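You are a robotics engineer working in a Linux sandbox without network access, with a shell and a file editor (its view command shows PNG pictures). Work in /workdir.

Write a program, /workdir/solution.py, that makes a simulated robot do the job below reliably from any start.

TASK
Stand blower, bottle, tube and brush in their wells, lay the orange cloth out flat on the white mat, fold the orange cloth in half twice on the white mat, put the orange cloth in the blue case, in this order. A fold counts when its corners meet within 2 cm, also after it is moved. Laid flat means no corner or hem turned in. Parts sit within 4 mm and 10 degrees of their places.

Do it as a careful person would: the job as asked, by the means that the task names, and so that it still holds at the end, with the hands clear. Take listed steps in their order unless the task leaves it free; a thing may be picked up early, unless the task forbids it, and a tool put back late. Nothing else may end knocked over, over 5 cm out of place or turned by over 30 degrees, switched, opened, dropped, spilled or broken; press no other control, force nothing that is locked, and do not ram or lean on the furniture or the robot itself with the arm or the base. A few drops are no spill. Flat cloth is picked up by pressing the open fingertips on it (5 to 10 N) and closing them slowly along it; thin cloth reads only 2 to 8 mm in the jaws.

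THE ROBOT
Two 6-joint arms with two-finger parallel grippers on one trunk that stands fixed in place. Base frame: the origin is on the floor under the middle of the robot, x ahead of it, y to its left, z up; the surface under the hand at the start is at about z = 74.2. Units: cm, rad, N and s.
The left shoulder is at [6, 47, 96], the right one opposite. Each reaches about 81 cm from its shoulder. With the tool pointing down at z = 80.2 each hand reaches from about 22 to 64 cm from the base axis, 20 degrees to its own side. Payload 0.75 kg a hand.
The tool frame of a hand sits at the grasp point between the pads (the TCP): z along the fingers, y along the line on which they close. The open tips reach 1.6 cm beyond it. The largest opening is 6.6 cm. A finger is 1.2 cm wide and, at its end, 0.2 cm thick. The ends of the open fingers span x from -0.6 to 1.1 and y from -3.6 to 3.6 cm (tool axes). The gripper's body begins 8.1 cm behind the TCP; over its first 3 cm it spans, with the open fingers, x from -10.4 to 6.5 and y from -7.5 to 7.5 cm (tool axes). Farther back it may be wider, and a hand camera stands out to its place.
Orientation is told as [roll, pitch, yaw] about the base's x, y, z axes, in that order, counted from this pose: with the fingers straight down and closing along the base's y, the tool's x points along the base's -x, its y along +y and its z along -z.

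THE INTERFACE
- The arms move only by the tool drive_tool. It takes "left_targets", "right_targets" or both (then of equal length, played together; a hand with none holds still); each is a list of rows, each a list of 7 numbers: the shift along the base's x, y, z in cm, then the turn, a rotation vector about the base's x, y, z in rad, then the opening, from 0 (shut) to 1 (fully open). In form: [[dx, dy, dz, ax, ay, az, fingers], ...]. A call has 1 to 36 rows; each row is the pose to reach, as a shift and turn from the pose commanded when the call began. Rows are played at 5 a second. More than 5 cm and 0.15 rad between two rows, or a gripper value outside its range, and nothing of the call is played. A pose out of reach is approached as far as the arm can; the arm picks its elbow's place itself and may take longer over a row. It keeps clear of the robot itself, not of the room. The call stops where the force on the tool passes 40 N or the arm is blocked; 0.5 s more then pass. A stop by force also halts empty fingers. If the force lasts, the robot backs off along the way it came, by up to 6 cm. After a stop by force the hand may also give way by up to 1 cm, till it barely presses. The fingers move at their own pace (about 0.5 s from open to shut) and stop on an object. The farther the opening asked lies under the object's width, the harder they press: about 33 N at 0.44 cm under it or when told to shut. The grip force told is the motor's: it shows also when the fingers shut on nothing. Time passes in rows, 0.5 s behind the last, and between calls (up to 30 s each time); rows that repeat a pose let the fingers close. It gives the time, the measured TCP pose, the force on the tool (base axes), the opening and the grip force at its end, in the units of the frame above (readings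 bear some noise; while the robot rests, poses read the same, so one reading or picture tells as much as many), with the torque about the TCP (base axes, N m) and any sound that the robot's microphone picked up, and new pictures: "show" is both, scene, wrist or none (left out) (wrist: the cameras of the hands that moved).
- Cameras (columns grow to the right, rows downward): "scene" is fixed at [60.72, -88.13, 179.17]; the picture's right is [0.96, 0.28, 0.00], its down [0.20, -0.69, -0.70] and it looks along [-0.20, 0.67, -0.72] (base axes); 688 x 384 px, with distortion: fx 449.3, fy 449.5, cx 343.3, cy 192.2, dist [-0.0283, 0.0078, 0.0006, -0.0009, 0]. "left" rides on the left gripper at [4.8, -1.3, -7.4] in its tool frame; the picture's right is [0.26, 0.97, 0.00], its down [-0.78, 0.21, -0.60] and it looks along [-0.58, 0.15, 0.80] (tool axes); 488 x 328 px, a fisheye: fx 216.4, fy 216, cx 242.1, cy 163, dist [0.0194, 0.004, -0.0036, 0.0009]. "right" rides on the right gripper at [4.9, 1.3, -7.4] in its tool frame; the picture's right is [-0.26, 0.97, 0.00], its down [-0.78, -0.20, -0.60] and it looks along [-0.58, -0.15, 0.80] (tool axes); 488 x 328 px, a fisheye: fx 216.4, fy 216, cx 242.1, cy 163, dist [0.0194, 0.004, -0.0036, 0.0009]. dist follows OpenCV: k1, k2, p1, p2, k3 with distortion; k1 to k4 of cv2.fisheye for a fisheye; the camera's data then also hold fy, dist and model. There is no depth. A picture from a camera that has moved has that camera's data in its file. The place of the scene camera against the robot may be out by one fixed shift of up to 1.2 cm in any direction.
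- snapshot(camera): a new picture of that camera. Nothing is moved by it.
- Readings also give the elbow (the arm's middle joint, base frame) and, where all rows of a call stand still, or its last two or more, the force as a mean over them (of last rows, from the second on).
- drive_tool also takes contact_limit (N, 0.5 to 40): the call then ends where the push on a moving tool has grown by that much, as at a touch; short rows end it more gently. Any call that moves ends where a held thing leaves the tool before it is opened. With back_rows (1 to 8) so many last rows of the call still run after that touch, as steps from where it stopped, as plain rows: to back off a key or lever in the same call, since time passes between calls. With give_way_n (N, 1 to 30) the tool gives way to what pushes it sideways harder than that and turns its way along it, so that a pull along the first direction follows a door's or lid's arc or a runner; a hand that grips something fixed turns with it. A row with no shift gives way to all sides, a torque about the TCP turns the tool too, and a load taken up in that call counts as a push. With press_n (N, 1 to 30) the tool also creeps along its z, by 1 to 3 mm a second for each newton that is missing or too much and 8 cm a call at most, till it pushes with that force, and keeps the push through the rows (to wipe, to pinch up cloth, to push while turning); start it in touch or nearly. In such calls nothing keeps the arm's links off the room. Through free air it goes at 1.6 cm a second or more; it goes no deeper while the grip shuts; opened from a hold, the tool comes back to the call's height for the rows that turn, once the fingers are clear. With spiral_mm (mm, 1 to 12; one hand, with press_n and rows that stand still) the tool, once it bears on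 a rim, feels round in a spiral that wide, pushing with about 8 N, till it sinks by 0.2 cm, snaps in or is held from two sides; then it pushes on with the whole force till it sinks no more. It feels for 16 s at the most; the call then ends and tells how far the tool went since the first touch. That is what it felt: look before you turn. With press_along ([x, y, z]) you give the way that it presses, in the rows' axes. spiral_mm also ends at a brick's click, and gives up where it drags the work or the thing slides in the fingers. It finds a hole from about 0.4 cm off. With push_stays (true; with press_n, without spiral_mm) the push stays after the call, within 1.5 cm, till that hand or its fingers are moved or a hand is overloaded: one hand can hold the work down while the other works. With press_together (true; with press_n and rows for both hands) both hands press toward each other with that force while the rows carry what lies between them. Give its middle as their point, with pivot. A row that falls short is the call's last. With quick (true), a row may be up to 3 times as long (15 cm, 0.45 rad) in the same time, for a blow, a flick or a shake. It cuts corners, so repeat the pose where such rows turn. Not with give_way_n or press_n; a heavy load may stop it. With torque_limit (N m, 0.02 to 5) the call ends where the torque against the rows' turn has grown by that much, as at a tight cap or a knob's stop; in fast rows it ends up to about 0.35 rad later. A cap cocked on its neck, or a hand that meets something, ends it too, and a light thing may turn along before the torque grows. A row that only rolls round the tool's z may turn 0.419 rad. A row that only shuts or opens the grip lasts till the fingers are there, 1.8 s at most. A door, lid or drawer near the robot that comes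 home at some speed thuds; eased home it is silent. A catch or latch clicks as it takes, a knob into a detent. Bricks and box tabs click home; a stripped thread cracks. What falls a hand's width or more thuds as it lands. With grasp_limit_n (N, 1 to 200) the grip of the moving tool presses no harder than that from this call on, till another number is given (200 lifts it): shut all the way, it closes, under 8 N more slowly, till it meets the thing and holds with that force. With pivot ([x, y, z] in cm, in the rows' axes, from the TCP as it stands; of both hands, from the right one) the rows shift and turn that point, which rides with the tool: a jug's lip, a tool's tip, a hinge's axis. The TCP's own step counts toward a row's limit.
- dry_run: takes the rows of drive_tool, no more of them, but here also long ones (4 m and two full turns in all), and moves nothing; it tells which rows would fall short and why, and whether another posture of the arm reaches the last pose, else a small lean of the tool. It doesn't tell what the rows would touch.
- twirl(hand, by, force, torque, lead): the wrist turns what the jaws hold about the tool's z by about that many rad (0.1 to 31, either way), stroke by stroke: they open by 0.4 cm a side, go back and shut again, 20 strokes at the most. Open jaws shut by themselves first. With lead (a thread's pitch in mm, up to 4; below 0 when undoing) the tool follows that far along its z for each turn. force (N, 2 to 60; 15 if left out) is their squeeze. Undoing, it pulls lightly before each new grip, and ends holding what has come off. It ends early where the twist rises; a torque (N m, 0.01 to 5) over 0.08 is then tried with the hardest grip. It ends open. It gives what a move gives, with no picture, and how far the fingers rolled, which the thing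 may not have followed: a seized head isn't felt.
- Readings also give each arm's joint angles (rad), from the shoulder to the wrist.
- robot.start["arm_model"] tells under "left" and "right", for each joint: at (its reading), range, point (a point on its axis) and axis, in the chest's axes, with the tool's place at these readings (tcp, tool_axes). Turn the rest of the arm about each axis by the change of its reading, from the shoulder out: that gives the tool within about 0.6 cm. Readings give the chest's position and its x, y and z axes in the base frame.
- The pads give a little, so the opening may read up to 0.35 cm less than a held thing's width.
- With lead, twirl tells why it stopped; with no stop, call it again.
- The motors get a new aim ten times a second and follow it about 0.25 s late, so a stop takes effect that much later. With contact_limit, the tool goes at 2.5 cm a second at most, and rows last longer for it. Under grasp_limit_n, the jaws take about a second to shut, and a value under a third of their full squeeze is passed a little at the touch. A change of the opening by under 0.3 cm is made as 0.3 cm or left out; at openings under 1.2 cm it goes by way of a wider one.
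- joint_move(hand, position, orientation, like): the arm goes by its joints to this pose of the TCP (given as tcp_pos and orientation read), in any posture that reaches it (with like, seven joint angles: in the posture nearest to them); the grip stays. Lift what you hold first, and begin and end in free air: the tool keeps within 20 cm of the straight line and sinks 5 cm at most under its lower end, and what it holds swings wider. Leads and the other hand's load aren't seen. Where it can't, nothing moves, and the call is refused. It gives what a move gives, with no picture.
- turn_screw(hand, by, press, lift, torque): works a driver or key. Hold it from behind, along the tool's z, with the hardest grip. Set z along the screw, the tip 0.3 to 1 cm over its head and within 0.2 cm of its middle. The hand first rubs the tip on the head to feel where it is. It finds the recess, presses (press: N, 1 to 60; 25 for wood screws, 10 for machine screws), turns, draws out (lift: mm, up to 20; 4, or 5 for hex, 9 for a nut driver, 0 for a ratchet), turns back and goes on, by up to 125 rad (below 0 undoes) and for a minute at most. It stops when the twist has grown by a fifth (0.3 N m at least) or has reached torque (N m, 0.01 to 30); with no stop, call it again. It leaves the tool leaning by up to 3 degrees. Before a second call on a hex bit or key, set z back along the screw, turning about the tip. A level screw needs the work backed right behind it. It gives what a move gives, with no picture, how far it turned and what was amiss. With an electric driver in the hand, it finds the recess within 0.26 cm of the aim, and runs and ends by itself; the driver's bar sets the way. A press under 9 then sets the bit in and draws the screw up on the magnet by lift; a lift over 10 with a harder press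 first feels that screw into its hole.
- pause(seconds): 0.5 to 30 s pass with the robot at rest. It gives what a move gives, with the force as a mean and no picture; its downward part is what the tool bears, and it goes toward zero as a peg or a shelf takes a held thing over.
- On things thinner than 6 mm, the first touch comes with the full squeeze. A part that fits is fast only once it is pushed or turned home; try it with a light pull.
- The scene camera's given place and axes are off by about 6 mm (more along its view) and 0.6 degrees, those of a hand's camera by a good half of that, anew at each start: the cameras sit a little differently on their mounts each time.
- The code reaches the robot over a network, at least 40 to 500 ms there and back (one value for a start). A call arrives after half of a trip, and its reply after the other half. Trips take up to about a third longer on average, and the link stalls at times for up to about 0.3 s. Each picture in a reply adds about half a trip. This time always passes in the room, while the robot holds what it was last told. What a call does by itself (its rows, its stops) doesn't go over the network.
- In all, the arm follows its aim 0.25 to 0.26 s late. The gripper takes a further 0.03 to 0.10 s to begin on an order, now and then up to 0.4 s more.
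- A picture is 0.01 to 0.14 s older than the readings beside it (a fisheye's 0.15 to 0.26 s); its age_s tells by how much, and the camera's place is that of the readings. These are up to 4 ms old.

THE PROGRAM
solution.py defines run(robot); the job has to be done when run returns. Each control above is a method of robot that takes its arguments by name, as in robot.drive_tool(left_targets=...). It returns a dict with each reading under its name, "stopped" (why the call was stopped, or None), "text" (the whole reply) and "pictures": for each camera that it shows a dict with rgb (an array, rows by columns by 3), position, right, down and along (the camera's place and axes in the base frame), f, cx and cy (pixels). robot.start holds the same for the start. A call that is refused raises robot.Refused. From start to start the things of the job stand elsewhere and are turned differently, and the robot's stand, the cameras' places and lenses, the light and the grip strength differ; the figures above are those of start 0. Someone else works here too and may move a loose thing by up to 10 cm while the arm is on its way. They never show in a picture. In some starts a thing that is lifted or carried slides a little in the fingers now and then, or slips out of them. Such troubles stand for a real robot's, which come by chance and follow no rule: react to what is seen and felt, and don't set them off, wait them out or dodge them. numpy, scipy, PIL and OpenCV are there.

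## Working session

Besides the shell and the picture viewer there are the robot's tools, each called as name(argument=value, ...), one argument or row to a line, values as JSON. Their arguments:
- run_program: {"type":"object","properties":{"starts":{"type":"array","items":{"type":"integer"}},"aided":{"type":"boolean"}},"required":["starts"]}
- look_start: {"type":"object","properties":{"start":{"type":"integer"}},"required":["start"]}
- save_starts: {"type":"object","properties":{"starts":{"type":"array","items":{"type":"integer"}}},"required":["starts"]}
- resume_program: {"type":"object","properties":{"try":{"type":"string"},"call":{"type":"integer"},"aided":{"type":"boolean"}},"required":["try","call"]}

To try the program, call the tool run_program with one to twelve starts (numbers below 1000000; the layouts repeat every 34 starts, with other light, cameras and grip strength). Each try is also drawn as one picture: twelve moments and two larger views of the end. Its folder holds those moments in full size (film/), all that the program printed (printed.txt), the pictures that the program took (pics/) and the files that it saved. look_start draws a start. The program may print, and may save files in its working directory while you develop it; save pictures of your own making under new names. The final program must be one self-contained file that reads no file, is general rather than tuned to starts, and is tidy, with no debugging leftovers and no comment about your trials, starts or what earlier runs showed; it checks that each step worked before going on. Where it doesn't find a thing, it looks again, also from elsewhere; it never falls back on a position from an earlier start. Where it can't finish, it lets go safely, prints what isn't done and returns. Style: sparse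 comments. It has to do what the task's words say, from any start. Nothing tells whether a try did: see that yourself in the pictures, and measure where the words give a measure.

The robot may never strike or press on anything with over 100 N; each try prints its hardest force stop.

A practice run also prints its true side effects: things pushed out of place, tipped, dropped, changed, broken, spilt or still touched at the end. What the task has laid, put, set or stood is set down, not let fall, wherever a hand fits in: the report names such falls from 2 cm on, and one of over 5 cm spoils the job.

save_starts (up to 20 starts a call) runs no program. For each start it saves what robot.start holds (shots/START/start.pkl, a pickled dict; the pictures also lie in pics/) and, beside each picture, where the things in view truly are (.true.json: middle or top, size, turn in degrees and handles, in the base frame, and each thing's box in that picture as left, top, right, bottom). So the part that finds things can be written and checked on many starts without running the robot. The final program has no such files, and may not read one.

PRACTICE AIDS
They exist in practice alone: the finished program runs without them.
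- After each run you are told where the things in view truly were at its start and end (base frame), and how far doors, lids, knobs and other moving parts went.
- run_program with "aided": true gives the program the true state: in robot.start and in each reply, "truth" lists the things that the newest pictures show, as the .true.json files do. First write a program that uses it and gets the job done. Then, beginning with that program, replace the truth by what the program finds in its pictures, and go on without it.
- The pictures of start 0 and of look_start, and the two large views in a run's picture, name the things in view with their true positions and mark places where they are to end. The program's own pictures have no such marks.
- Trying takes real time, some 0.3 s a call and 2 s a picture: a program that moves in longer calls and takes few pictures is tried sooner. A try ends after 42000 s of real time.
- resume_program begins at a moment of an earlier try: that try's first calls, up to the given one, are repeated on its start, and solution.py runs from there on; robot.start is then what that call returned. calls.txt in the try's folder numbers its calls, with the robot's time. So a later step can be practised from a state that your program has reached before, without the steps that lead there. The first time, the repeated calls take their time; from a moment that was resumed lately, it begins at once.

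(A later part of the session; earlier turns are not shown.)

View /workdir/v/a.png

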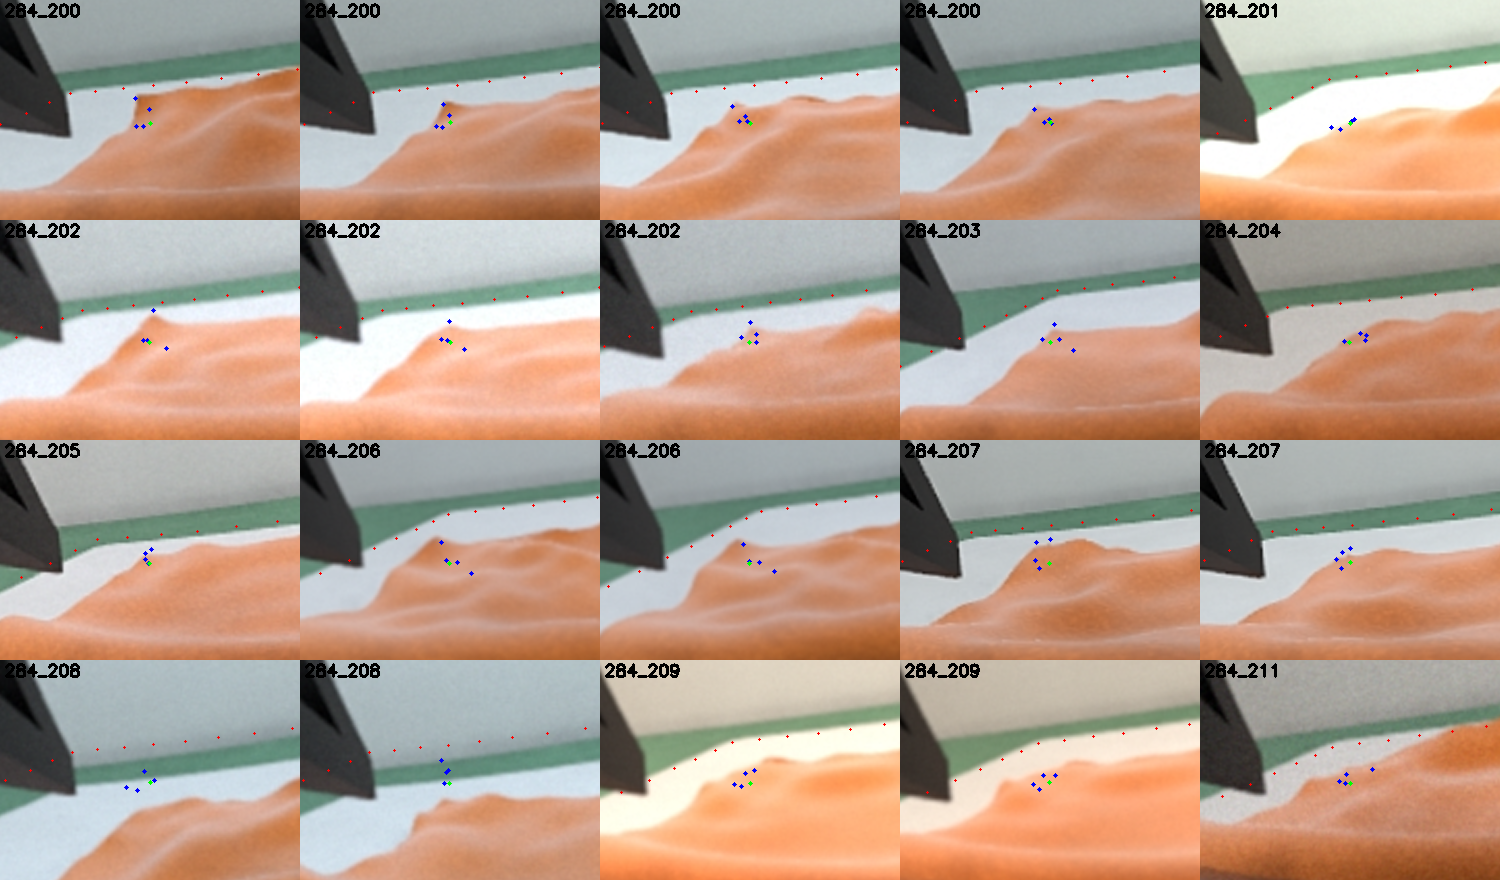

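```bash
cd /workdir && grep -n "^class \|    def \|^def " src/a_core.py | sed -n 1,200p | tr '\n' ' ' | sed 's/    def //g' | cut -c1-3500; echo; grep -n "    def look" -A26 src/a_core.py src/b_survey.py | cut -d- -f3- | head -70
```

```text
23:class Trouble(Exception): 27:class OutOfReach(Trouble): 33:def rot(vector): 37:def rotvec(matrix): 41:def orthonormal(matrix): 46:def norm(v): 50:def unit(v): 55:def at_height(xy, z): 60:def heading(angle): 64:def bearing(v): 68:def cross(a, b): 72:def wrap(angle, period=2 * np.pi): 76:def attitude(yaw, tilt=0.0, roll=0.0): 81:def sample(image, uv): 88:def peak(profile, score=None): 108:def tint(rgb): 113:def likeness(rgb): 121:class View: 124:__init__(self, picture): 135:placed(self, p, R): 140:project(self, points): 155:rays(self, uv): 171:on_plane(self, uv, z): 175:colours(self, blur=0.7): 181:across(self, points, tangents, reach): 189:edges(self, points, outward, colours, reach): 204:def greenness(rgb): 208:class Grid: 211:__init__(self, centre, half, step): 218:draw(self, view, image, z): 221:cell(self, xy): 227:class Mat: 228:__init__(self, centre, yaw): 236:point(self, x, y, z=0.0): 239:local(self, points): 242:ground(self, points): 245:on_table(self, points, margin=0.0): 250:find(cls, views): 273:edges_in(self, view, reach): 285:white_in(self, view): 292:def finger_outline(): 308:class Arm: 315:__init__(self, rig, name): 339:q(self): 343:opening(self): 347:pose(self): 351:tip(self): 356:closing(self): 360:slope(self): 364:force(self): 367:forward(self, q, errors=None): 381:nominal(self, q): 384:inverse(self, p, R, q=None, slack=False): 402:leaning(self, tip, closing, leans): 414:hand(self, tip, closing, lean=np.zeros(3)): 419:radial_hand(self, tip): 422:level_hand(self, tip, closing, lean=np.zeros(3)): 429:on_lower_finger(self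, point, yaw, pitch, opening, roll=0.0): 434:on_rear_finger(self, point, closing, lean, opening, way): 442:reach(self, pose): 447:raised(self, pose, height): 452:reaches(self, *poses): 456:camera(self, p, R, errors=None): 460:view(self, reading): 476:corrected(self, view, errors=None): 484:fit(self, scale): 485:    misses(e): 503:calibrate(self, views, mat): 529:lead(self, q, play): 535:sweep(self, start, end, shares): 549:passes(self, start, end): 552:rows(self, poses, grips, pace=1): 570:class Rig: 573:__init__(self, robot): 581:call(self, tool, **arguments): 589:look(self, arm): 592:scene(self, reply=None): 597:follow(self, paths, grips=None, rest=1, **options): 621:move(self, routes, grips=None, step=2.5, rest=1, **options): 623:    rows_for(arm, leg): 636:trace(self, routes, grips=None, step=2.0, rest=1, leans=None, **options): 656:go(self, arm, *poses, grip=None, **options): 659:lower(self, arm, pose, heights, **options): 666:fingers(self, grips, rows=2, **options): 

src/a_core.py:589:    def look(self, arm):
        return arm.view({**self.reading, **self.call("snapshot", camera=arm.name)})

    def scene(self, reply=None):
        view = View((reply or self.call("snapshot", camera="scene"))["pictures"]["scene"])
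        view.white = self.scene_white
        return view.placed(*self.scene_pose) if self.scene_pose else view

    def follow(self, paths, grips=None, rest=1, **options):
        """Plays equally long lists of poses, one for each arm; gives the reason for a stop, if any."""
        grips = grips or {}
        paths = {arm: list(path) + [path[-1]] * rest for arm, path in paths.items()}
        count = len(next(iter(paths.values())))
        openings = {arm: np.r_[np.linspace(arm.grip, grips.get(arm, arm.grip), count - rest + 1)[1:],
                               [grips.get(arm, arm.grip)] * rest] for arm in paths}
        for arm, path in paths.items():
            if count > 36:
                arm.rows(path, openings[arm])
        for part in np.array_split(np.arange(count), -(-count // 36)):
            before = {arm: arm.q for arm in paths}
            plans = {arm: arm.rows([path[i] for i in part], openings[arm][part], 3 if options.get("quick") else 1)
                     for arm, path in paths.items()}
            reply = self.call("drive_tool", **{arm.name + "_targets": plan[0] for arm, plan in plans.items()}, **options)
            for arm, (_, q, play) in plans.items():
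                # a joint that has not moved has only taken up play
                taken_up = np.clip(play + (q - arm.q) / arm.FRICTION, -1, 1)
                arm.play = play if reply["stopped"] else np.where(np.abs(arm.q - before[arm]) > 0.005, play, taken_up)
```

```bash
cd /workdir && sed -n 121,290p src/a_core.py; sed -n 456,528p src/a_core.py
```

```text
class View:
    """A picture with the pose of its camera."""

    def __init__(self, picture):
        self.rgb = picture["rgb"]
        self.p = np.array(picture["position"], float)
        self.R = orthonormal(np.array([picture["right"], picture["down"], picture["along"]]).T)
        self.f = np.array([picture["f"], picture.get("fy", picture["f"])])
        self.c = np.array([picture["cx"], picture["cy"]])
        self.dist = np.r_[picture.get("dist", []), np.zeros(5)]
        self.fisheye = picture.get("model") == "fisheye"
        self.white = np.ones(3)
        self.hidden = None

    def placed(self, p, R):
        view = copy.copy(self)
        view.p, view.R = p, R
        return view

    def project(self, points):
        X = (np.asarray(points, float) - self.p) @ self.R
        k = self.dist
        if self.fisheye:
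            r = np.hypot(X[..., 0], X[..., 1]) + 1e-9
            t = np.minimum(np.arctan2(r, X[..., 2]), 1.6)
            bent = t * (1 + t**2 * (k[0] + t**2 * (k[1] + t**2 * (k[2] + t**2 * k[3]))))
            return X[..., :2] * (bent / r)[..., None] * self.f + self.c
        depth = np.maximum(X[..., 2], 1.0)
        x, y = np.clip(X[..., 0] / depth, -2, 2), np.clip(X[..., 1] / depth, -2, 2)
        r2 = x * x + y * y
        s = 1 + r2 * (k[0] + r2 * (k[1] + r2 * k[4]))
        return np.stack([x * s + 2 * k[2] * x * y + k[3] * (r2 + 2 * x * x),
                         y * s + k[2] * (r2 + 2 * y * y) + 2 * k[3] * x * y], -1) * self.f + self.c

    def rays(self, uv):
        m = (np.asarray(uv, float) - self.c) / self.f
        k = self.dist
        if self.fisheye:
            t = r = norm(m) + 1e-9
            for _ in range(5):
                t = r / (1 + t**2 * (k[0] + t**2 * (k[1] + t**2 * (k[2] + t**2 * k[3]))))
            return np.concatenate([m * (np.sin(t) / r)[..., None], np.cos(t)[..., None]], -1) @ self.R.T
        x, y = m[..., 0], m[..., 1]
        for _ in range(5):
            r2 = x * x + y * y
            s = 1 + r2 * (k[0] + r2 * (k[1] + r2 * k[4]))
            x, y = ((m[..., 0] - 2 * k[2] * x * y - k[3] * (r2 + 2 * x * x)) / s,
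                    (m[..., 1] - k[2] * (r2 + 2 * y * y) - 2 * k[3] * x * y) / s)
        return unit(np.stack([x, y, np.ones_like(x)], -1)) @ self.R.T

    def on_plane(self, uv, z):
        ray = self.rays(uv)
        return self.p + ray * ((z - self.p[2]) / np.minimum(ray[..., 2], -1e-3))[..., None]

    def colours(self, blur=0.7):
        rgb = cv2.GaussianBlur(self.rgb.astype(np.float32), (0, 0), blur) / self.white.astype(np.float32)
        if self.hidden is not None:
            rgb[self.hidden] = np.nan
        return rgb

    def across(self, points, tangents, reach):
        """Pixel strips that cross an outline from its left to its right."""
        uv = self.project(points)
        t = unit(self.project(points + 0.02 * unit(tangents)) - uv)
        normal = np.c_[-t[:, 1], t[:, 0]]
        steps = np.arange(-reach, reach + 0.1, 0.5)
        return uv, normal, steps, uv[:, None] + normal[:, None] * steps[None, :, None]

    def edges(self, points, outward, colours, reach):
        """Looks near these points for where their colours end; gives which were found, the pixels and normals."""
        uv, normal, steps, strips = self.across(points, np.cross(outward, points - self.p), reach + 4)
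        rgb = sample(self.colours(0.5), strips)
        change = norm(rgb[:, 10:-6] - rgb[:, 6:-10])
        ends = (change > 7) & (change >= ndimage.maximum_filter1d(change, 3))
        if colours is not None:
            inner, outer = rgb[:, 4:-12] + 4, rgb[:, 12:-4] + 4
            brighter = np.log(inner.mean(-1) / outer.mean(-1)) * np.where(colours == BLACK, -1, 1)[:, None]
            richer = ((tint(inner) - tint(outer))[..., :3] * unit(tint(PALETTE[colours, :1])[..., :3])).sum(-1)
            ends &= np.where(colours[:, None] <= WHITE, brighter > 0.12, richer > 0.02)
        j, height = peak(change, np.where(ends, np.sqrt(change) * (1 - 0.05 * np.abs(steps[8:-8])), 0))
        return height > 0, uv + normal * (steps[8] + 0.5 * j)[:, None], normal


def greenness(rgb):
    return (rgb[..., 1] - rgb[..., 0]) / (rgb.sum(-1) + 20)


class Grid:
    """A top view of a level plane; rows run along x and columns along y."""

    def __init__(self, centre, half, step):
        half = np.broadcast_to(half, 2)
        self.step = step
        self.origin = np.asarray(centre[:2], float) - half
        self.shape = tuple(int(round(2 * h / step)) + 1 for h in half)
        self.xy = self.origin + step * np.stack(np.indices(self.shape), -1)

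    def draw(self, view, image, z):
        return sample(image, view.project(at_height(self.xy, z)))

    def cell(self, xy):
        return (np.asarray(xy)[..., :2] - self.origin) / self.step


# ---------------------------------------------------------------- the mat as a landmark

class Mat:
    def __init__(self, centre, yaw):
        self.centre, self.yaw = at_height(centre, MAT_Z), yaw
        self.R = rot(UP * yaw)
        along = np.arange(-17, 17.1)
        sides = [heading(yaw + k * np.pi / 2) for k in range(4)]
        self.edge = np.vstack([self.centre + MAT_HALF * n + np.outer(along, np.cross(n, UP)) for n in sides])
        self.tangent = np.repeat([np.cross(n, UP) for n in sides], len(along), 0)

    def point(self, x, y, z=0.0):
        return self.centre + self.R @ np.array([x, y, z], float)

    def local(self, points):
        return (at_height(points, MAT_Z) - self.centre) @ self.R[:, :2]

    def ground(self, points):
        return np.where(np.abs(self.local(points)).max(-1) < MAT_HALF, MAT_Z, TABLE_Z)

    def on_table(self, points, margin=0.0):
        x, y = np.moveaxis(self.local(points), -1, 0)
        return (x > NEAR_EDGE + margin) & (x < FAR_WALL - margin) & (np.abs(y) < SIDE_WALL - margin)

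    @classmethod
    def find(cls, views):
        """The best match of a white square in a green surround, or None."""
        grid = Grid((48, 0), (50, 60), 0.5)
        evidence = np.zeros((2,) + grid.shape, np.float32)
        for view in views:
            top = np.nan_to_num(grid.draw(view, view.colours(), MAT_Z))
            green = (greenness(top) > 0.075) & (top[..., 1] > top[..., 2])
            white = ~green & (top.min(-1) > 0.7 * top.max(-1)) & (top.min(-1) > 0.62 * np.percentile(top.min(-1), 95))
            evidence += np.array([white, green]) * (1.0 if view.fisheye else 2.0)
        offsets = Grid((0, 0), 30, 0.5).xy
        best = (0.0, None, None)
        for yaw in np.radians(np.arange(-44, 46, 2)):
            reach = np.abs(offsets @ rot(UP * yaw)[:2, :2]).max(-1)
            inner = ((reach > MAT_HALF - 4) & (reach < MAT_HALF)).astype(np.float32)
            outer = ((reach > MAT_HALF) & (reach < MAT_HALF + 3)).astype(np.float32)
            sums = [cv2.filter2D(evidence[0] - evidence[1], -1, k / k.sum(), borderType=cv2.BORDER_CONSTANT)
                    for k in (inner, -outer)]
            score = np.minimum(sums[0], -sums[1]) + 0.5 * (sums[0] - sums[1])
            i = np.unravel_index(score.argmax(), score.shape)
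            if score[i] > best[0]:
                best = (score[i], grid.xy[i], yaw)
        return cls(best[1], best[2]) if best[0] > 0.5 else None

    def edges_in(self, view, reach):
        """Edge points of the mat, the pixels where they show, and the edge normals there."""
        uv, normal, steps, strips = view.across(self.edge, self.tangent, reach + 4)
        rgb = sample(view.colours(), strips)
        red, green = rgb[..., 0], greenness(rgb)
        fits = ((green[:, :-12] - green[:, 12:] > 0.05) & (green[:, :-12] > 0.07) & (np.abs(green[:, 12:]) < 0.07)
                & (red[:, 12:] > 1.5 * red[:, :-12]) & (red[:, :-12] > 15) & (rgb[:, :-12, 1] > rgb[:, :-12, 2]))
        rise = red[:, 8:-4] - red[:, 4:-8]
        j, height = peak(rise, np.where(fits, rise, 0))
        found = height > 8
        return self.edge[found], (uv + normal * (steps[6] + 0.5 * j)[:, None])[found], normal[found]

    def white_in(self, view):
        inside = self.centre + 0.85 * (self.edge - self.centre)
        rgb = sample(view.rgb.astype(np.float32), view.project(inside))
        rgb = rgb[(rgb.min(-1) > 70) & (rgb.min(-1) > 0.7 * rgb.max(-1)) & (rgb.max(-1) < 250)]
        return rgb / rgb.mean(-1, keepdims=True)

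    def camera(self, p, R, errors=None):
        e = self.errors if errors is None else errors
        return p + R @ (self.mount[0] + e[13:16]), R @ rot(e[16:19]) @ self.mount[1]

    def view(self, reading):
        view = View(reading["pictures"][self.name])
        view.q = np.array(reading[self.name + "_joint angles"])[JOINTS]
        view.opening = reading[self.name + "_opening"]
        view.white = self.white
        p, R = self.nominal(view.q)
        if self.mount is None:
            self.mount = R.T @ (view.p - p), R.T @ view.R
        view.hidden = self.hidden if view.opening > FULL_OPEN - 0.3 else None
        # the camera's given place is finer than the joint readings
        _, _, points, axes = self.forward(view.q, np.zeros_like(self.errors))
        J = np.vstack([np.cross(axes, view.p - points).T, 20 * axes.T])
        miss = np.r_[view.p - p - R @ self.mount[0], 20 * rotvec(view.R @ (R @ self.mount[1]).T)]
        view.q = view.q + np.linalg.solve(J.T @ J + 25 * np.eye(6), J.T @ miss)
        return self.corrected(view)

    def corrected(self, view, errors=None):
        tool = self.forward(view.q, errors)[:2]
        view = view.placed(*self.camera(*tool, errors))
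        view.tool = tool
        return view

    # -- calibration

    def fit(self, scale):
        def misses(e):
            parts = [e / self.PRIOR * scale]
            for view, (points, pixels, normal) in self.sightings:
                parts.append(0.5 * ((self.corrected(view, e).project(points) - pixels) * normal).sum(1))
            if self.finger_edges:
                view, points, pixels, normal = self.finger_edges
                seen = view.placed(*self.camera(np.zeros(3), np.eye(3), e)).project(points)
                parts.append(0.7 * ((seen - pixels) * normal).sum(1))
            return np.concatenate(parts)

        for _ in range(3):
            r = misses(self.errors)
            J = np.array([misses(self.errors + d) - r for d in np.diag(self.PRIOR * 0.01)]).T / 0.01
            weight = 1 / (1 + (r / scale) ** 2)
            weight[:len(self.PRIOR)] = 1
            self.errors = self.errors - self.PRIOR * np.linalg.solve(J.T * weight @ J, J.T * weight @ r)
        return np.median(np.abs(r[len(self.PRIOR):])) * 2

    def calibrate(self, views, mat):
        """Fits the arm's errors to the mat's edges and the outline of the fingers; gives the miss in pixels."""
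        backdrop = np.percentile([view.rgb.mean(-1) for view in views], 80, axis=0).astype(np.float32)
        backdrop = cv2.GaussianBlur(backdrop, (0, 0), 0.7)
        outline, tangents = finger_outline()
        for reach in (45, 25, 12, 5, 3):
            self.sightings = [(view, mat.edges_in(self.corrected(view), reach)) for view in views]
            if reach < 30:
                in_hand = views[0].placed(*self.camera(np.zeros(3), np.eye(3)))
                uv, normal, steps, strips = in_hand.across(outline, tangents, reach + 1)
                grey = sample(backdrop, strips)
                j, height = peak(grey[:, 4:] - grey[:, :-4])
                found = height > 8
                pixels = uv + normal * (steps[2] + 0.5 * j)[:, None]
                self.finger_edges = views[0], outline[found], pixels[found], normal[found]
            miss = self.fit(reach / 10)
        blobs = ndimage.label(backdrop < 0.4 * np.percentile(backdrop, 90))[0]
        rim = np.r_[blobs[-1], blobs[:, 0], blobs[:, -1]]
        self.hidden = ndimage.binary_dilation(ndimage.binary_fill_holes(np.isin(blobs, rim[rim > 0])), iterations=3)
        whites = np.vstack([mat.white_in(self.corrected(view)) for view in views])
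        if len(whites) > 20:
            self.white = np.median(whites, 0)
        return miss if sum(len(s[1][0]) for s in self.sightings) > 150 else np.inf

    # -- motion
```

```bash
cd /workdir && cat > p1.py <<'E'
from ed import *
sub('a_core','''    def white_in(self, view):''','''    def trued(self, view):
        """The view, turned till the mat's edges show where they are."""
        for reach in (28, 12, 5, 3):
            points, pixels, normal = self.edges_in(view, reach)
            if len(points) < 12:
                break
            miss, *turned = (((view.placed(view.p, rot(turn) @ view.R).project(points) - pixels) * normal).sum(1) for turn in 0.01 * np.eye(4, 3, -1))
            J, weight = (np.array(turned) - miss).T, 1 / (1 + (3 * miss / reach) ** 2)
            view = view.placed(view.p, rot(-0.01 * np.linalg.solve(J.T * weight @ J + 3 * np.eye(3), J.T * weight @ miss)) @ view.R)
        return view

    def white_in(self, view):''')
sub('f_cloth','view, grid = self.look(arm), Grid(corner, 6, 0.1)','view, grid = self.mat.trued(self.look(arm)), Grid(corner, 7, 0.1)')
E
python3 p1.py && ./build.sh full.py && cat > t51.py <<'E'
import sys,glob
from lib import *
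def rise(view,corner,w=1.7):
    grid=Grid(corner,7,.1); cloth = grid.xy[is_orange(grid.draw(view, view.colours(), MAT_Z + 0.1))] - corner[:2]
    ray = corner - view.p; way = unit(ray[:2])
    return np.max(cloth[np.abs(cross(way, cloth)) < w] @ way, initial=-9) * -ray[2] / norm(ray[:2])
F=[]
for f in sorted(sum([glob.glob(f'runs/{a}*/rises.pkl') for a in sys.argv[1:]],[])):
  mat=load(f.replace('rises.pkl','note00'))['mat']
  for r in load(f):
    v,p=r['view'],r['corner']; t=mat.trued(v); own=np.array(r['own'])
    if not len(own): continue
    turn=np.degrees(rotvec(t.R@v.R.T))
    if v.p[2]<84: print(f[5:17],np.round(turn,1),len(mat.edges_in(t,3)[0]),'%.2f %.2f %.2f'%(rise(v,p),rise(t,p),rise(t,p,1.0)),'z %.1f'%own[:,2].max(),'spread %.1f'%norm(own[:,None]-own).max())
    else: F.append((own[0,2],rise(v,p),rise(t,p),norm(turn)))
F=np.array(F)
for lo,hi in ((-1,.15),(.15,.45),(.45,.75),(.75,1.05),(1.05,3)):
    k=F[(F[:,0]>lo)&(F[:,0]<=hi)]; print(lo,hi,len(k),'mean',k.mean(0).round(2),'sd',k.std(0).round(2),'min',k.min(0).round(2),'max',k.max(0).round(2))
E
python3 t51.py 284
```

```text
284_start200 [-0.2  0.4 -0.2] 53 2.25 1.93 1.93 z 2.0 spread 2.1
284_start200 [-0.1  0.3 -0.1] 58 1.45 1.21 1.21 z 1.5 spread 1.5
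284_start200 [-0.2  0.4 -0.1] 57 1.41 1.09 1.09 z 1.4 spread 1.5
284_start200 [-0.3  0.4  0. ] 57 1.08 0.76 0.76 z 1.2 spread 1.4
284_start201 [ 0.  -0.1  0.5] 65 -0.10 -0.03 -0.08 z 0.4 spread 1.7
284_start202 [ 0.2 -0.3  0.3] 68 2.01 2.16 2.16 z 2.0 spread 2.6
284_start202 [ 0.2 -0.3  0.3] 68 1.14 1.39 1.39 z 1.4 spread 2.4
284_start202 [ 0.3 -0.3  0.4] 67 0.74 0.98 0.98 z 1.3 spread 1.2
284_start203 [ 0.2 -0.4  0.2] 75 0.60 0.86 0.86 z 1.1 spread 3.0
284_start204 [-0.2  0.1 -0.2] 57 0.69 0.55 0.32 z 0.6 spread 1.4
284_start205 [ 0.3 -0.4  0.1] 51 0.37 0.67 0.67 z 0.9 spread 0.9
284_start206 [-0.4  0.3  0.2] 73 2.09 1.70 1.70 z 1.5 spread 3.3
284_start206 [-0.3  0.3  0.2] 72 1.79 1.47 1.47 z 1.3 spread 3.2
284_start207 [ 0.3 -0.5  0.2] 56 1.20 1.61 1.61 z 1.6 spread 1.8
284_start207 [ 0.2 -0.6  0.1] 57 0.34 0.71 0.71 z 0.9 spread 1.4
284_start208 [ 2.3 -3.4  0.9] 65 -1.33 0.46 0.42 z 1.0 spread 2.3
284_start208 [ 2.2 -3.8  1.1] 66 -0.95 1.21 1.14 z 1.6 spread 1.6
284_start209 [-0.4  0.5  0.1] 70 0.88 0.76 0.44 z 0.8 spread 1.7
284_start209 [-0.3  0.5  0. ] 68 0.79 0.48 0.28 z 0.7 spread 1.8
284_start211 [-0.5  0.6 -0.1] 59 0.77 0.31 0.31 z 0.7 spread 2.0
-1 0.15 79 mean [ 0.1  -0.01 -0.06  0.46] sd [0.   0.17 0.15 0.32] min [ 0.1  -0.32 -0.3   0.08] max [0.1  0.5  0.43 1.75]
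0.15 0.45 57 mean [0.3  0.09 0.01 0.54] sd [0.08 0.17 0.19 0.43] min [ 0.2  -0.27 -0.31  0.11] max [0.4  0.54 0.67 1.78]
0.45 0.75 21 mean [0.62 0.45 0.4  0.3 ] sd [0.08 0.23 0.22 0.21] min [ 0.5  -0.16 -0.25  0.04] max [0.7  0.8  0.78 0.91]
0.75 1.05 16 mean [0.89 0.63 0.59 0.3 ] sd [0.09 0.16 0.15 0.23] min [0.8  0.27 0.27 0.05] max [1.   0.86 0.82 0.8 ]
1.05 3 15 mean [1.42 0.98 0.92 0.26] sd [0.38 0.43 0.46 0.14] min [1.1  0.25 0.18 0.06] max [2.4  2.14 2.24 0.6 ]
```

```bash
cd /workdir && sed -n 308,382p src/a_core.py; cat src/b_survey.py; python3 - <<'E'
from lib import *
import glob
np.set_printoptions(precision=2,suppress=True,linewidth=220)
for d in sorted(glob.glob('runs/284*')):
    c=restore(Job,None,d+'/packed')
    print(d[-3:],c.right.errors/Arm.PRIOR)
E
head -8 runs/284_start208/log.txt
```

```text
    points, tangents = [], []
    for side in (-1, 1):
        for a, b, steps, sense in runs:
            a, b = np.multiply(a, [1, side, 1]), np.multiply(b, [1, side, 1])
            points += [a + (b - a) * t for t in steps]
            tangents += [(b - a) * sense * side] * len(steps)
    return np.array(points), np.array(tangents)


# ---------------------------------------------------------------- one arm

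class Arm:
    """Kinematics, calibration and motion of one arm. Poses are true TCP poses unless named nominal."""

    # joint zeros, base shift, base tilt, link lengths, camera shift, camera turn, tool shift
    PRIOR = np.r_[0.04, 0.015, 0.015, [0.04] * 3, 2.0, 2.0, 0.6, [0.01] * 2, [0.2] * 2, [0.5] * 3, [0.006] * 3, [0.05] * 3]
    FRICTION = np.array([2.0, 19.5, 5.5, 2.0, 3.5, 1.0]) / 1000

    def __init__(self, rig, name):
        self.rig, self.name = rig, name
        self.side = 1 if name == "left" else -1
        start = rig.reading
        model = start["arm_model"][name]
        chest, axes = np.array(start["chest position"]), orthonormal(np.array(start["chest axes"]).T)
        self.q0 = np.array(model["at"])[JOINTS]
        self.limits = np.array(model["range"])[JOINTS]
        self.points = chest + np.array(model["point"])[JOINTS] @ axes.T
        self.axes = unit(np.array(model["axis"])[JOINTS]) @ axes.T
        self.p0, self.R0 = chest + axes @ model["tcp"], axes @ orthonormal(np.array(model["tool_axes"]).T)
        self.shoulder = self.points[1]
        self.errors = np.zeros(len(self.PRIOR))
        self.play = np.zeros(6)
        self.grip = 1.0
        self.white = np.ones(3)
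        self.hidden = None
        self.mount = None
        self.sightings = []
        self.finger_edges = None

    # -- model

    @property
    def q(self):
        return np.array(self.rig.reading[self.name + "_joint angles"])[JOINTS]

    @property
    def opening(self):
        return self.rig.reading[self.name + "_opening"]

    @property
    def pose(self):
        return self.forward(self.q)[:2]

    @property
    def tip(self):
        p, R = self.pose
        return p + R @ TIP

    @property
    def closing(self):
        return bearing(self.pose[1][:, 1])

    @property
    def slope(self):
        return self.pose[1][2, 1]

    @property
    def force(self):
        return np.array(self.rig.reading[self.name + "_contact_force"])

    def forward(self, q, errors=None):
        """TCP, tool axes, and the points and axes of the joints."""
        e = self.errors if errors is None else errors
        R = rot([e[9], e[10], 0])
        t = self.shoulder - R @ self.shoulder + e[6:9]


# ---------------------------------------------------------------- getting to know the workplace

class Cell(Rig):
    """The robot in its workplace, with everything measured against the mat."""

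    def __init__(self, robot):
        super().__init__(robot)
        self.mat = None

    def home(self, arm):
        p = arm.shoulder + np.array([25.0, -9.0 * arm.side, 6.0])
        return p, attitude(bearing(p - arm.shoulder))

    def park(self, *arms):
        self.move({arm: [arm.raised(arm.pose, 92 - arm.pose[0][2]), self.home(arm)] for arm in arms}, step=3.5)

    def radial(self, arm, p, tilt=0.0, roll=0.0):
        return np.asarray(p, float), attitude(bearing(p - arm.shoulder), tilt, roll)

    def find_mat(self):
        start = self.robot.start
        views = [self.scene(start)] + [arm.view(start) for arm in self.arms]
        for lean in (0.0, 0.3, None):
            self.mat = Mat.find(views)
            if self.mat:
                return
            if lean is None:
                raise Trouble("the white mat is not to be seen")
            for arm in self.arms:
                self.go(arm, (self.home(arm)[0] + 6 * UP, attitude(-arm.side * (0.9 - 2 * lean), lean)))
                views.append(self.look(arm))
            views.append(self.scene())

    def calibration_views(self, arm, plan):
        views = []
        for reach, turn, z, tilt, roll in plan:
            yaw = bearing(self.mat.centre - arm.shoulder) + arm.side * turn
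            pose = at_height(arm.shoulder + reach * heading(yaw), z), attitude(yaw, tilt, arm.side * roll)
            try:
                self.go(arm, pose, step=3.5, rest=2)
            except OutOfReach:
                continue
            views.append(self.look(arm))
        return views

    def calibrate(self):
        self.find_mat()
        plans = ([(32, 0.0, 101, 0.05, 0.0), (40, 0.45, 101, -0.25, -1.1), (50, 0.35, 99, 0.0, -1.0), (50, 0.0, 100, -0.3, 0.0),
                  (47, -0.2, 96, 0.0, 0.9), (40, -0.15, 94, 0.4, 0.6), (46, 0.0, 108, 0.35, -0.4)],
                 [(36, 0.2, 104, 0.0, -0.4), (52, 0.1, 97, -0.2, -0.5), (44, -0.1, 99, 0.1, 0.5), (36, -0.1, 96, 0.2, 0.2)])
        self.park(*self.arms)
        for arm in self.arms:
            views = []
            for plan in plans:
                views += self.calibration_views(arm, plan)
                if views and arm.calibrate(views, self.mat) < 0.45:
                    break
            else:
                raise Trouble(f"the {arm.name} camera does not make out the mat")
            if arm is self.left:
                self.mat = Mat(self.mat.centre[:2] - arm.errors[6:8], self.mat.yaw)
                arm.errors[6:8] = 0
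                arm.calibrate(views, self.mat)
            self.park(arm)
        self.calibrate_scene()

    def calibrate_scene(self):
        given = self.scene()
        prior = np.r_[[1.5] * 3, [0.015] * 3]
        x = np.zeros(6)

        def moved(x):
            return given.placed(given.p + x[:3], rot(x[3:]) @ given.R)

        for reach in (14, 6, 3):
            points, pixels, normal = self.mat.edges_in(moved(x), reach)
            x = optimize.least_squares(
                lambda x: np.r_[((moved(x).project(points) - pixels) * normal).sum(1), 0.5 * x / prior],
                x, x_scale=prior, loss="soft_l1", f_scale=reach / 8).x
        view = moved(x)
        self.scene_pose = view.p, view.R
        whites = self.mat.white_in(view)
        if len(whites) > 20:
            self.scene_white = np.median(whites, 0)
200 [ 0.17  0.7  -0.97 -0.63  0.67  0.56  0.09 -0.12 -0.36  0.49 -0.17 -0.26  0.09  0.55  0.27 -2.31 -0.5   0.79  0.99  0.25 -0.17 -1.01]
201 [-0.1  -0.01  0.36  0.38  0.07 -0.55  0.22  0.05  0.33 -0.19 -0.4  -1.4  -1.09 -0.71 -0.04 -0.31 -0.56  0.25 -1.35 -0.39 -1.04 -0.96]
202 [-0.4  -0.06  0.05  1.32 -0.47  0.39  0.18  0.07  0.23  0.49  0.32 -0.63 -0.25  0.91  0.21 -0.8   0.38  0.19 -1.13 -0.45  0.76 -0.14]
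203 [-0.27 -0.51  0.06  0.89 -0.51 -1.81  0.11  0.02  0.15  0.33  0.87 -0.7  -0.01  0.41  0.06 -1.16 -0.23 -0.9  -0.59 -0.53  0.79  0.48]
204 [-0.09  0.05 -1.11  0.54  1.15 -0.46  0.23 -0.15 -0.23  0.67  1.02 -0.2   0.52  0.45 -0.04 -1.95  0.03 -0.33 -0.51 -0.94 -0.48 -0.78]
205 [-0.42 -0.38  0.62  1.01 -0.53  1.29 -0.09 -0.05  0.5  -0.36  0.38 -0.32 -0.05  0.38  0.1  -0.98  0.15 -1.19  1.43 -0.11  0.25  0.17]
206 [-0.16  0.03 -0.29  0.38 -1.36 -0.35 -0.04  0.16 -0.16  0.02 -0.02 -0.51 -0.26 -0.03  0.14  0.35 -0.53  1.71 -1.19 -0.38 -0.28 -0.48]
207 [-0.25 -0.69  0.46  0.88 -1.18  1.76 -0.42 -0.15  0.21 -0.07  0.94  0.22 -0.21 -0.66  0.06  0.31  0.7  -0.13  0.43 -0.06  1.08  0.41]
208 [-0.66 -1.5   2.62  2.08 -1.46 -1.24 -0.22 -0.14  2.22 -0.56  1.93 -0.84 -0.3  -0.13  0.57 -0.51 -0.45 -0.55 -0.11 -1.09  2.37 -0.87]
209 [ 0.22  0.17 -0.08 -0.55  0.28  0.59  0.54  0.19 -0.33  0.09 -0.32 -0.14 -0.28  0.01 -0.52  0.71 -0.93  0.34 -0.42 -1.5  -0.22  0.81]
210 [-0.3   0.92 -0.53  0.79 -1.43 -1.41 -1.15 -0.34 -0.33  0.4  -0.39  1.77 -0.33 -0.09  0.39  0.99  0.62 -1.45 -0.31 -0.65 -0.82  0.32]
211 [-0.03  0.52 -1.1   0.46  1.1  -0.28 -0.11 -0.17 -0.32  0.64  0.19 -0.03  0.12  0.75  0.48  0.18  0.3   1.45  0.28 -1.19 -1.11  0.08]
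  case [ 36.54 -27.7    0.01   0.09] 1.0
locate blower [('blower', ([58.48, 35.47, 74.  ]), (1.0), (0.94)), ('brush', ([44.39, 31.23, 74.  ]), (1.0), (0.85))]
locate blower [('blower', ([58.49, 35.44, 74.  ]), (1.0), (1.92)), ('bottle', ([49.59, 33.3 , 74.  ]), (1.0), (1.19)), ('tube', ([44.53, 39.92, 74.  ]), (1.0), (1.42)), ('brush', ([44.39, 31.22, 74.  ]), (1.0), (1.79))]
blower left ((-0.5167083808138038), (0.0)) [31.19 -1.6  74.2 ] -1.09
  before [0.01 0.04 0.  ] 0.94 T[-0.    0.01  0.  ] 0
  around [-0.08 -0.03  0.  ] [0.81] T[0.07 0.04 0.  ] 0 [-0.05 -0.03  1.34]
  closed 3.4 5.0 [0.17 0.21 4.13] [ 0. -0. -1.]
  carry at 76.2 0 2.0 [31.19 -1.6  74.2 ]
```

```bash
cd /workdir && sed -n 160,188p dev.py; ls runs/284_start208 | grep -v "^note" | tr '\n' ' '; python3 - <<'E'
from lib import *
s=load('runs/284_start208/shots'); print(len(s), type(s[0]), s[0].keys() if isinstance(s[0],dict) else [type(x) for x in s[0]])
E
```

```text
def record(cls,robot,body):
    c=cls(robot) if isinstance(cls,type) else cls; c0=Rig.look; shots=[]
    def look(self,arm):
        v=c0(self,arm); v.truth=self.reading.get('truth'); v.t=self.reading['t']; shots.append(v); return v
    Rig.look=look
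    call0=Rig.call; n=[0]
    def call(self,tool,**k):
        r=call0(self,tool,**k); n[0]+=1
        m=truth(self,'mat')
        if m and self.mat is not None and hasattr(self,'calibrated') and not hasattr(self,'off'): self.off=self.mat.centre-m['top']
        if r.get('stopped') and 'contact_limit' not in k: log('STOP',n[0],r['stopped'])
        return r
    Rig.call=call; Rig.ncalls=n
    f0=Rig.follow
    def follow(self,paths,*a,**k):
        if len(getattr(self,'packed',[]))==4:
            B=self.obstacles(); who=[f.name for f in traceback.extract_stack()[-5:-1]]
            if self.right in paths:
                g=min((norm((p+HAND_BALLS[:,:3]@R.T)[:,None]-B[:,:3])-HAND_BALLS[:,3:]-B[:,3]).min() for p,R in paths[self.right])
                if g<2: log('NEAR items',float(g),*who)
            N=len(next(iter(paths.values()))); P={a:paths.get(a,[a.pose]*N) for a in self.arms}
            g=min(arms_gap({a:P[a][i] for a in P}) for i in range(N))
            if g<.5: log('NEAR arms',float(g),*who)
        return f0(self,paths,*a,**k)
    Rig.follow=follow
    try: body(c)
    except Exception as ex:
        log('FAILED',c.reading['t'],traceback.format_exc()[-600:]); print('FAILED',repr(ex))
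    dump(shots,'shots')
calls.txt film film.png log.txt middle1189.pkl middle1190.pkl middle418.pkl middle419.pkl middle542.pkl middle543.pkl middle786.pkl middle787.pkl packed.pkl pics printed.txt rises.pkl sheet.png shots.pkl solution.py Traceback (most recent call last):
  File "<stdin>", line 2, in <module>
TypeError: 'View' object is not iterable
```

```bash
cd /workdir && cat > t52.py <<'E'
from lib import *
import sys
np.set_printoptions(precision=2,suppress=True,linewidth=220)
d='runs/'+sys.argv[1]; c=restore(Job,None,d+'/packed'); S=load(d+'/shots')
def arm_of(v): return min(c.arms,key=lambda a:norm(a.corrected(v).p-v.p))
a=c.right; R=[v for v in S if arm_of(v) is a]
for v in R[:12]+R[12::9]:
    t=c.mat.trued(v); P,px,n=c.mat.edges_in(t,3); r=((t.project(P)-px)*n).sum(1)
    print('%6.1f'%v.t,v.q,'turn',np.degrees(rotvec(v.tool[1].T@t.R@v.R.T@v.tool[1])),len(c.mat.edges_in(v,3)[0]),len(P),'%.2f'%np.median(np.abs(r)) if len(P) else '', 'tilt %.2f'%np.arccos(-v.tool[1][2,2]))
E
python3 t52.py 284_start208
```

```text
  28.6 [ 0.95 -0.13  1.91  0.    1.34 -0.01] turn [-5.49 -2.12 -0.26] 15 96 0.32 tilt 0.03
  31.4 [ 0.51  0.32  1.33  0.01  1.74 -1.1 ] turn [-1.82 -5.3  -2.42] 15 110 0.46 tilt 0.25
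  33.4 [ 0.61  0.52  1.06 -0.    1.57 -1.01] turn [-2.32 -4.87 -0.91] 15 107 1.03 tilt 0.00
  36.2 [ 0.96  0.94  0.28 -0.01  2.13 -0.01] turn [-5.52 -1.65 -3.98] 1 83 1.12 tilt 0.21
  39.0 [1.16 0.42 1.33 0.   1.4  0.9 ] turn [-3.5   2.34 -0.87] 1 87 0.79 tilt 0.00
  41.2 [ 1.11 -0.02  2.06 -0.    0.7   0.6 ] turn [-3.55 -0.38  1.45] 42 103 0.53 tilt 0.40
  44.2 [ 0.96  0.12  1.41 -0.    1.28 -0.4 ] turn [-3.93 -3.58  0.35] 2 105 0.33 tilt 0.33
  51.2 [ 0.4   0.63  1.2  -0.09  1.49  0.03] turn [-0. -0. -0.] 1 1 0.75 tilt 0.16
 103.2 [ 1.08  0.6   1.3  -0.1   1.28  0.05] turn [ 0.36 -0.08 -0.39] 89 89 0.49 tilt 0.01
 107.9 [ 1.03  0.63  1.08 -0.17  1.58 -0.47] turn [ 0.17 -0.03  0.41] 97 97 0.18 tilt 0.14
 112.0 [ 1.03  0.58  1.17 -0.04  1.55  0.52] turn [ 0.12 -0.03 -0.11] 82 82 0.19 tilt 0.15
 116.3 [ 1.06  0.56  1.36 -0.1   1.24  0.05] turn [ 0.36 -0.07 -0.41] 91 91 0.56 tilt 0.00
 122.5 [ 1.05  0.79  1.26 -0.1   1.12  0.05] turn [-0.14  0.08 -0.73] 54 62 0.90 tilt 0.00
 217.4 [ 1.09  0.67  1.11 -0.1   1.4   0.04] turn [ 0.21 -0.11  0.19] 82 82 0.26 tilt 0.01
 310.5 [ 0.38  0.54  1.27 -0.08  1.35 -0.68] turn [ 0.23 -0.1   0.33] 51 51 0.10 tilt 0.01
 432.5 [ 0.27  0.64  1.54 -0.11  0.98 -1.12] turn [0.48 0.3  0.62] 58 57 0.15 tilt 0.02
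 604.6 [ 0.65  0.51  0.9   0.09  1.62 -0.88] turn [-0.25  0.21  0.11] 101 101 0.29 tilt 0.23
 681.0 [ 0.67  0.42  1.04  0.09  1.56 -0.88] turn [-0.2   0.17 -0.1 ] 109 109 0.24 tilt 0.23
 804.0 [ 1.04  0.93  0.8   0.09  1.23 -0.71] turn [ 0.07 -0.09 -0.09] 43 43 0.15 tilt 0.28
 910.6 [ 0.83  0.89  1.01 -0.09  1.25 -0.28] turn [ 0.3  -0.12 -0.55] 59 58 0.54 tilt 0.02
1057.8 [ 0.67  0.5   0.92  0.09  1.62 -0.87] turn [-0.26  0.2   0.07] 101 101 0.23 tilt 0.22
1204.4 [ 0.68  0.43  1.02  0.08  1.57 -0.86] turn [-0.12  0.13  0.01] 106 106 0.33 tilt 0.22
1289.7 [ 1.1   0.51  1.53 -0.12  1.12 -0.34] turn [ 0.67  0.05 -0.22] 93 95 1.63 tilt 0.02
1344.7 [ 0.9   0.73  1.13 -0.11  1.3  -0.55] turn [ 0.29 -0.01 -0.38] 74 73 0.49 tilt 0.01
1504.7 [ 0.41  0.58  1.24 -0.1   1.49  0.02] turn [-0.  0.  0.] 6 6 0.43 tilt 0.15
1590.2 [ 0.41  0.61  1.22 -0.09  1.48  0.02] turn [0. 0. 0.] 2 2 0.54 tilt 0.16
1881.3 [ 0.67  0.49  0.94  0.1   1.6  -0.87] turn [-0.26  0.16  0.01] 98 99 0.23 tilt 0.24
2010.1 [ 1.1   0.68  1.24 -0.1   1.27  1.61] turn [-0.47  0.19  0.26] 49 49 0.07 tilt 0.02
2099.9 [ 0.89  0.91  0.99 -0.07  1.27 -1.11] turn [0.11 0.14 0.76] 53 54 0.20 tilt 0.02
2181.0 [ 0.72  0.42  1.21  0.1   1.4  -0.86] turn [-0.03 -0.08 -0.1 ] 91 92 0.09 tilt 0.24
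2331.5 [ 0.41  0.61  1.24 -0.09  1.47  0.03] turn [ 0. -0. -0.] 2 2 0.50 tilt 0.16
2407.1 [ 0.57  0.26  1.86 -0.18  1.16 -0.51] turn [0.32 0.14 0.62] 53 54 0.04 tilt 0.14
```

```bash
cd /workdir && cat > t53.py <<'E'
from lib import *
import sys,glob
np.set_printoptions(precision=2,suppress=True,linewidth=220)
for d in sorted(sum([glob.glob(f'runs/{a}*') for a in sys.argv[1:]],[])):
    c=restore(Job,None,d+'/packed'); S=load(d+'/shots')
    for a,views in zip(c.arms,(S[:7],S[7:14])):
        out=[]
        for v in views:
            v=a.corrected(v); P,px,n=c.mat.edges_in(v,12); r=((v.project(P)-px)*n).sum(1); out.append('%d/%d %.1f'%(np.sum(np.abs(r)<1.5),len(P),np.percentile(np.abs(r),85)) if len(P) else '-')
        print(d[-3:],a.name[0],'chi %.0f'%np.sum((a.errors/Arm.PRIOR)**2),' | '.join(out))
E
python3 t53.py 284 267
```

```text
128 l chi 3 94/94 0.1 | 103/103 0.3 | 111/111 0.3 | 97/97 0.1 | 103/103 0.3 | 105/105 0.3 | 92/92 0.2
128 r chi 11 86/86 0.1 | 96/96 0.2 | 104/104 0.2 | 102/102 0.2 | 100/100 0.3 | 108/108 0.2 | 98/98 0.3
132 l chi 8 91/91 0.1 | 112/112 0.2 | 114/114 0.3 | 93/93 0.2 | 104/104 0.3 | 97/97 0.2 | 89/89 0.2
132 r chi 6 97/97 0.4 | 116/116 0.4 | 104/104 0.3 | 101/101 0.3 | 112/112 0.3 | 103/103 0.4 | 108/108 0.5
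133 l chi 7 93/93 0.2 | 113/113 0.2 | 104/104 0.3 | 104/104 0.2 | 105/105 0.3 | 107/107 0.3 | 100/100 0.2
133 r chi 6 98/98 0.2 | 113/113 0.2 | 104/104 0.2 | 98/98 0.1 | 107/107 0.3 | 103/103 0.3 | 105/105 0.3
134 l chi 9 102/102 0.2 | 88/88 0.2 | 112/112 0.3 | 92/92 0.2 | 105/105 0.3 | 98/98 0.2 | 87/87 0.2
134 r chi 11 106/106 0.2 | 118/118 0.1 | 106/106 0.2 | 95/95 0.4 | 108/108 0.3 | 107/107 0.3 | 104/104 0.3
135 l chi 7 90/90 0.1 | 109/109 0.3 | 106/106 0.3 | 104/104 0.4 | 104/104 0.3 | 108/108 0.3 | 101/101 0.2
135 r chi 12 86/86 0.2 | 102/102 0.2 | 106/106 0.2 | 108/108 0.2 | 102/102 0.3 | 109/109 0.3 | 108/108 0.3
136 l chi 11 105/105 0.1 | 95/95 0.2 | 110/110 0.1 | 90/90 0.5 | 89/89 0.3 | 86/86 0.3 | 89/89 0.3
136 r chi 8 97/97 0.2 | 107/107 0.3 | 102/102 0.3 | 97/97 0.2 | 111/111 0.3 | 105/105 0.3 | 110/110 0.3
137 l chi 5 100/100 0.3 | 96/96 0.2 | 114/114 0.3 | 96/96 0.2 | 102/102 0.3 | 98/98 0.3 | 93/93 0.2
137 r chi 6 94/94 0.2 | 96/96 0.2 | 113/113 0.2 | 94/94 0.2 | 102/102 0.3 | 98/98 0.3 | 95/95 0.3
138 l chi 7 94/94 0.2 | 112/112 0.2 | 110/110 0.3 | 50/103 3.6 | 104/104 0.3 | 113/113 0.2 | 97/97 0.2
138 r chi 5 101/101 0.3 | 119/119 0.2 | 110/110 0.2 | 76/100 1.6 | 106/106 0.3 | 109/109 0.3 | 97/97 0.2
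139 l chi 6 92/92 0.2 | 97/97 0.3 | 112/112 0.2 | 94/94 0.2 | 103/103 0.3 | 98/98 0.3 | 90/90 0.2
139 r chi 12 98/98 0.3 | 105/105 0.2 | 105/105 0.2 | 57/107 1.9 | 114/114 0.4 | 107/107 0.4 | 105/105 0.2
145 l chi 13 107/107 0.3 | 115/115 0.2 | 98/98 0.2 | 70/92 1.8 | 109/109 0.7 | 102/102 0.6 | 109/109 0.4
145 r chi 3 107/107 0.2 | 114/114 0.1 | 100/100 0.2 | 93/93 0.2 | 110/110 0.2 | 103/103 0.2 | 111/111 0.2
147 l chi 8 106/106 0.2 | 99/99 0.3 | 113/113 0.3 | 91/91 0.3 | 104/104 0.3 | 90/90 0.2 | 84/84 0.2
147 r chi 8 94/94 0.1 | 98/98 0.2 | 110/110 0.2 | 111/111 0.3 | 74/74 0.3 | 101/101 0.3 | 6/6 0.4
154 l chi 3 110/110 0.2 | 105/105 0.2 | 93/93 0.3 | 86/86 0.2 | 87/87 0.3 | 81/81 0.2 | 78/78 0.2
154 r chi 9 97/97 0.2 | 118/118 0.2 | 106/106 0.2 | 76/76 0.3 | 76/76 0.3 | 113/113 0.2 | 5/5 0.2
200 l chi 6 94/94 0.2 | 96/96 0.2 | 113/113 0.2 | 96/96 0.1 | 103/103 0.2 | 90/90 0.2 | 92/92 0.2
200 r chi 12 97/97 0.2 | 117/117 0.3 | 103/103 0.3 | 102/102 0.3 | 113/113 0.3 | 102/102 0.4 | 106/106 0.3
201 l chi 15 96/96 0.3 | 106/106 0.3 | 102/102 0.3 | 102/102 0.4 | 112/112 0.6 | 103/103 0.7 | 97/97 0.4
201 r chi 9 100/100 0.2 | 89/89 0.3 | 74/74 0.3 | 83/83 0.2 | 106/106 0.4 | 101/101 0.3 | 67/67 0.2
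202 l chi 8 103/103 0.2 | 103/103 0.3 | 113/113 0.3 | 93/93 0.2 | 108/108 0.3 | 101/101 0.3 | 86/86 0.2
202 r chi 7 93/94 0.2 | 105/105 0.2 | 108/108 0.3 | 109/109 0.3 | 110/110 0.3 | 107/107 0.3 | 111/111 0.3
203 l chi 9 100/100 0.2 | 107/107 0.3 | 107/107 0.3 | 96/96 0.2 | 108/108 0.3 | 108/108 0.3 | 97/97 0.1
203 r chi 10 90/90 0.3 | 106/106 0.2 | 105/105 0.3 | 105/105 0.2 | 103/103 0.3 | 109/109 0.3 | 102/102 0.2
204 l chi 9 92/92 0.2 | 76/76 0.3 | 107/107 0.3 | 84/84 0.8 | 101/101 0.3 | 102/102 0.3 | 91/91 0.3
204 r chi 11 91/91 0.3 | 90/90 0.3 | 96/96 0.3 | 93/93 0.2 | 111/111 0.3 | 103/103 0.4 | 107/107 0.3
205 l chi 4 96/96 0.2 | 95/96 0.3 | 112/112 0.3 | 91/91 0.2 | 100/100 0.3 | 95/95 0.3 | 92/92 0.2
205 r chi 9 93/93 0.3 | 94/94 0.3 | 112/112 0.3 | 95/95 0.2 | 103/103 0.3 | 100/100 0.3 | 95/95 0.3
206 l chi 15 96/96 0.3 | 84/84 0.4 | 93/96 0.6 | 98/99 1.4 | 109/109 0.5 | 112/112 0.6 | 103/103 0.7
206 r chi 8 97/98 0.3 | 112/112 0.2 | 110/110 0.2 | 51/108 3.6 | 108/108 0.3 | 111/111 0.3 | 104/104 0.2
207 l chi 8 94/94 0.2 | 96/96 0.3 | 109/109 0.2 | 90/90 0.2 | 105/105 0.3 | 89/89 0.3 | 87/87 0.3
207 r chi 10 103/103 0.2 | 110/110 0.2 | 108/108 0.2 | 47/103 2.2 | 113/113 0.4 | 106/106 0.3 | 103/103 0.2
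208 l chi 4 96/96 0.2 | 94/94 0.2 | 114/114 0.2 | 95/95 0.2 | 104/104 0.2 | 99/99 0.3 | 93/93 0.2
208 r chi 36 96/96 0.4 | 108/108 0.2 | 107/107 0.3 | 41/104 6.1 | 104/104 0.4 | 90/104 0.6 | 106/106 0.5
209 l chi 18 93/93 0.4 | 96/96 0.3 | 98/98 0.3 | 91/91 0.6 | 105/105 0.3 | 105/105 0.4 | 91/91 0.2
209 r chi 6 72/72 0.3 | 79/79 0.2 | 63/63 0.1 | 56/56 0.2 | 71/71 0.3 | 65/65 0.3 | 74/74 0.4
210 l chi 22 94/94 0.6 | 104/104 0.3 | 101/101 0.3 | 55/103 5.4 | 103/103 0.7 | 104/104 0.5 | 104/104 0.4
210 r chi 16 93/93 0.3 | 110/110 0.3 | 112/112 0.3 | 105/105 0.4 | 104/104 0.3 | 111/111 0.3 | 104/104 0.3
211 l chi 10 97/97 0.2 | 117/117 0.3 | 101/101 0.3 | 41/102 5.0 | 113/113 0.3 | 103/103 0.3 | 103/103 0.2
211 r chi 9 94/94 0.2 | 109/109 0.3 | 104/104 0.2 | 103/103 0.3 | 113/113 0.4 | 102/102 0.4 | 110/110 0.3
```

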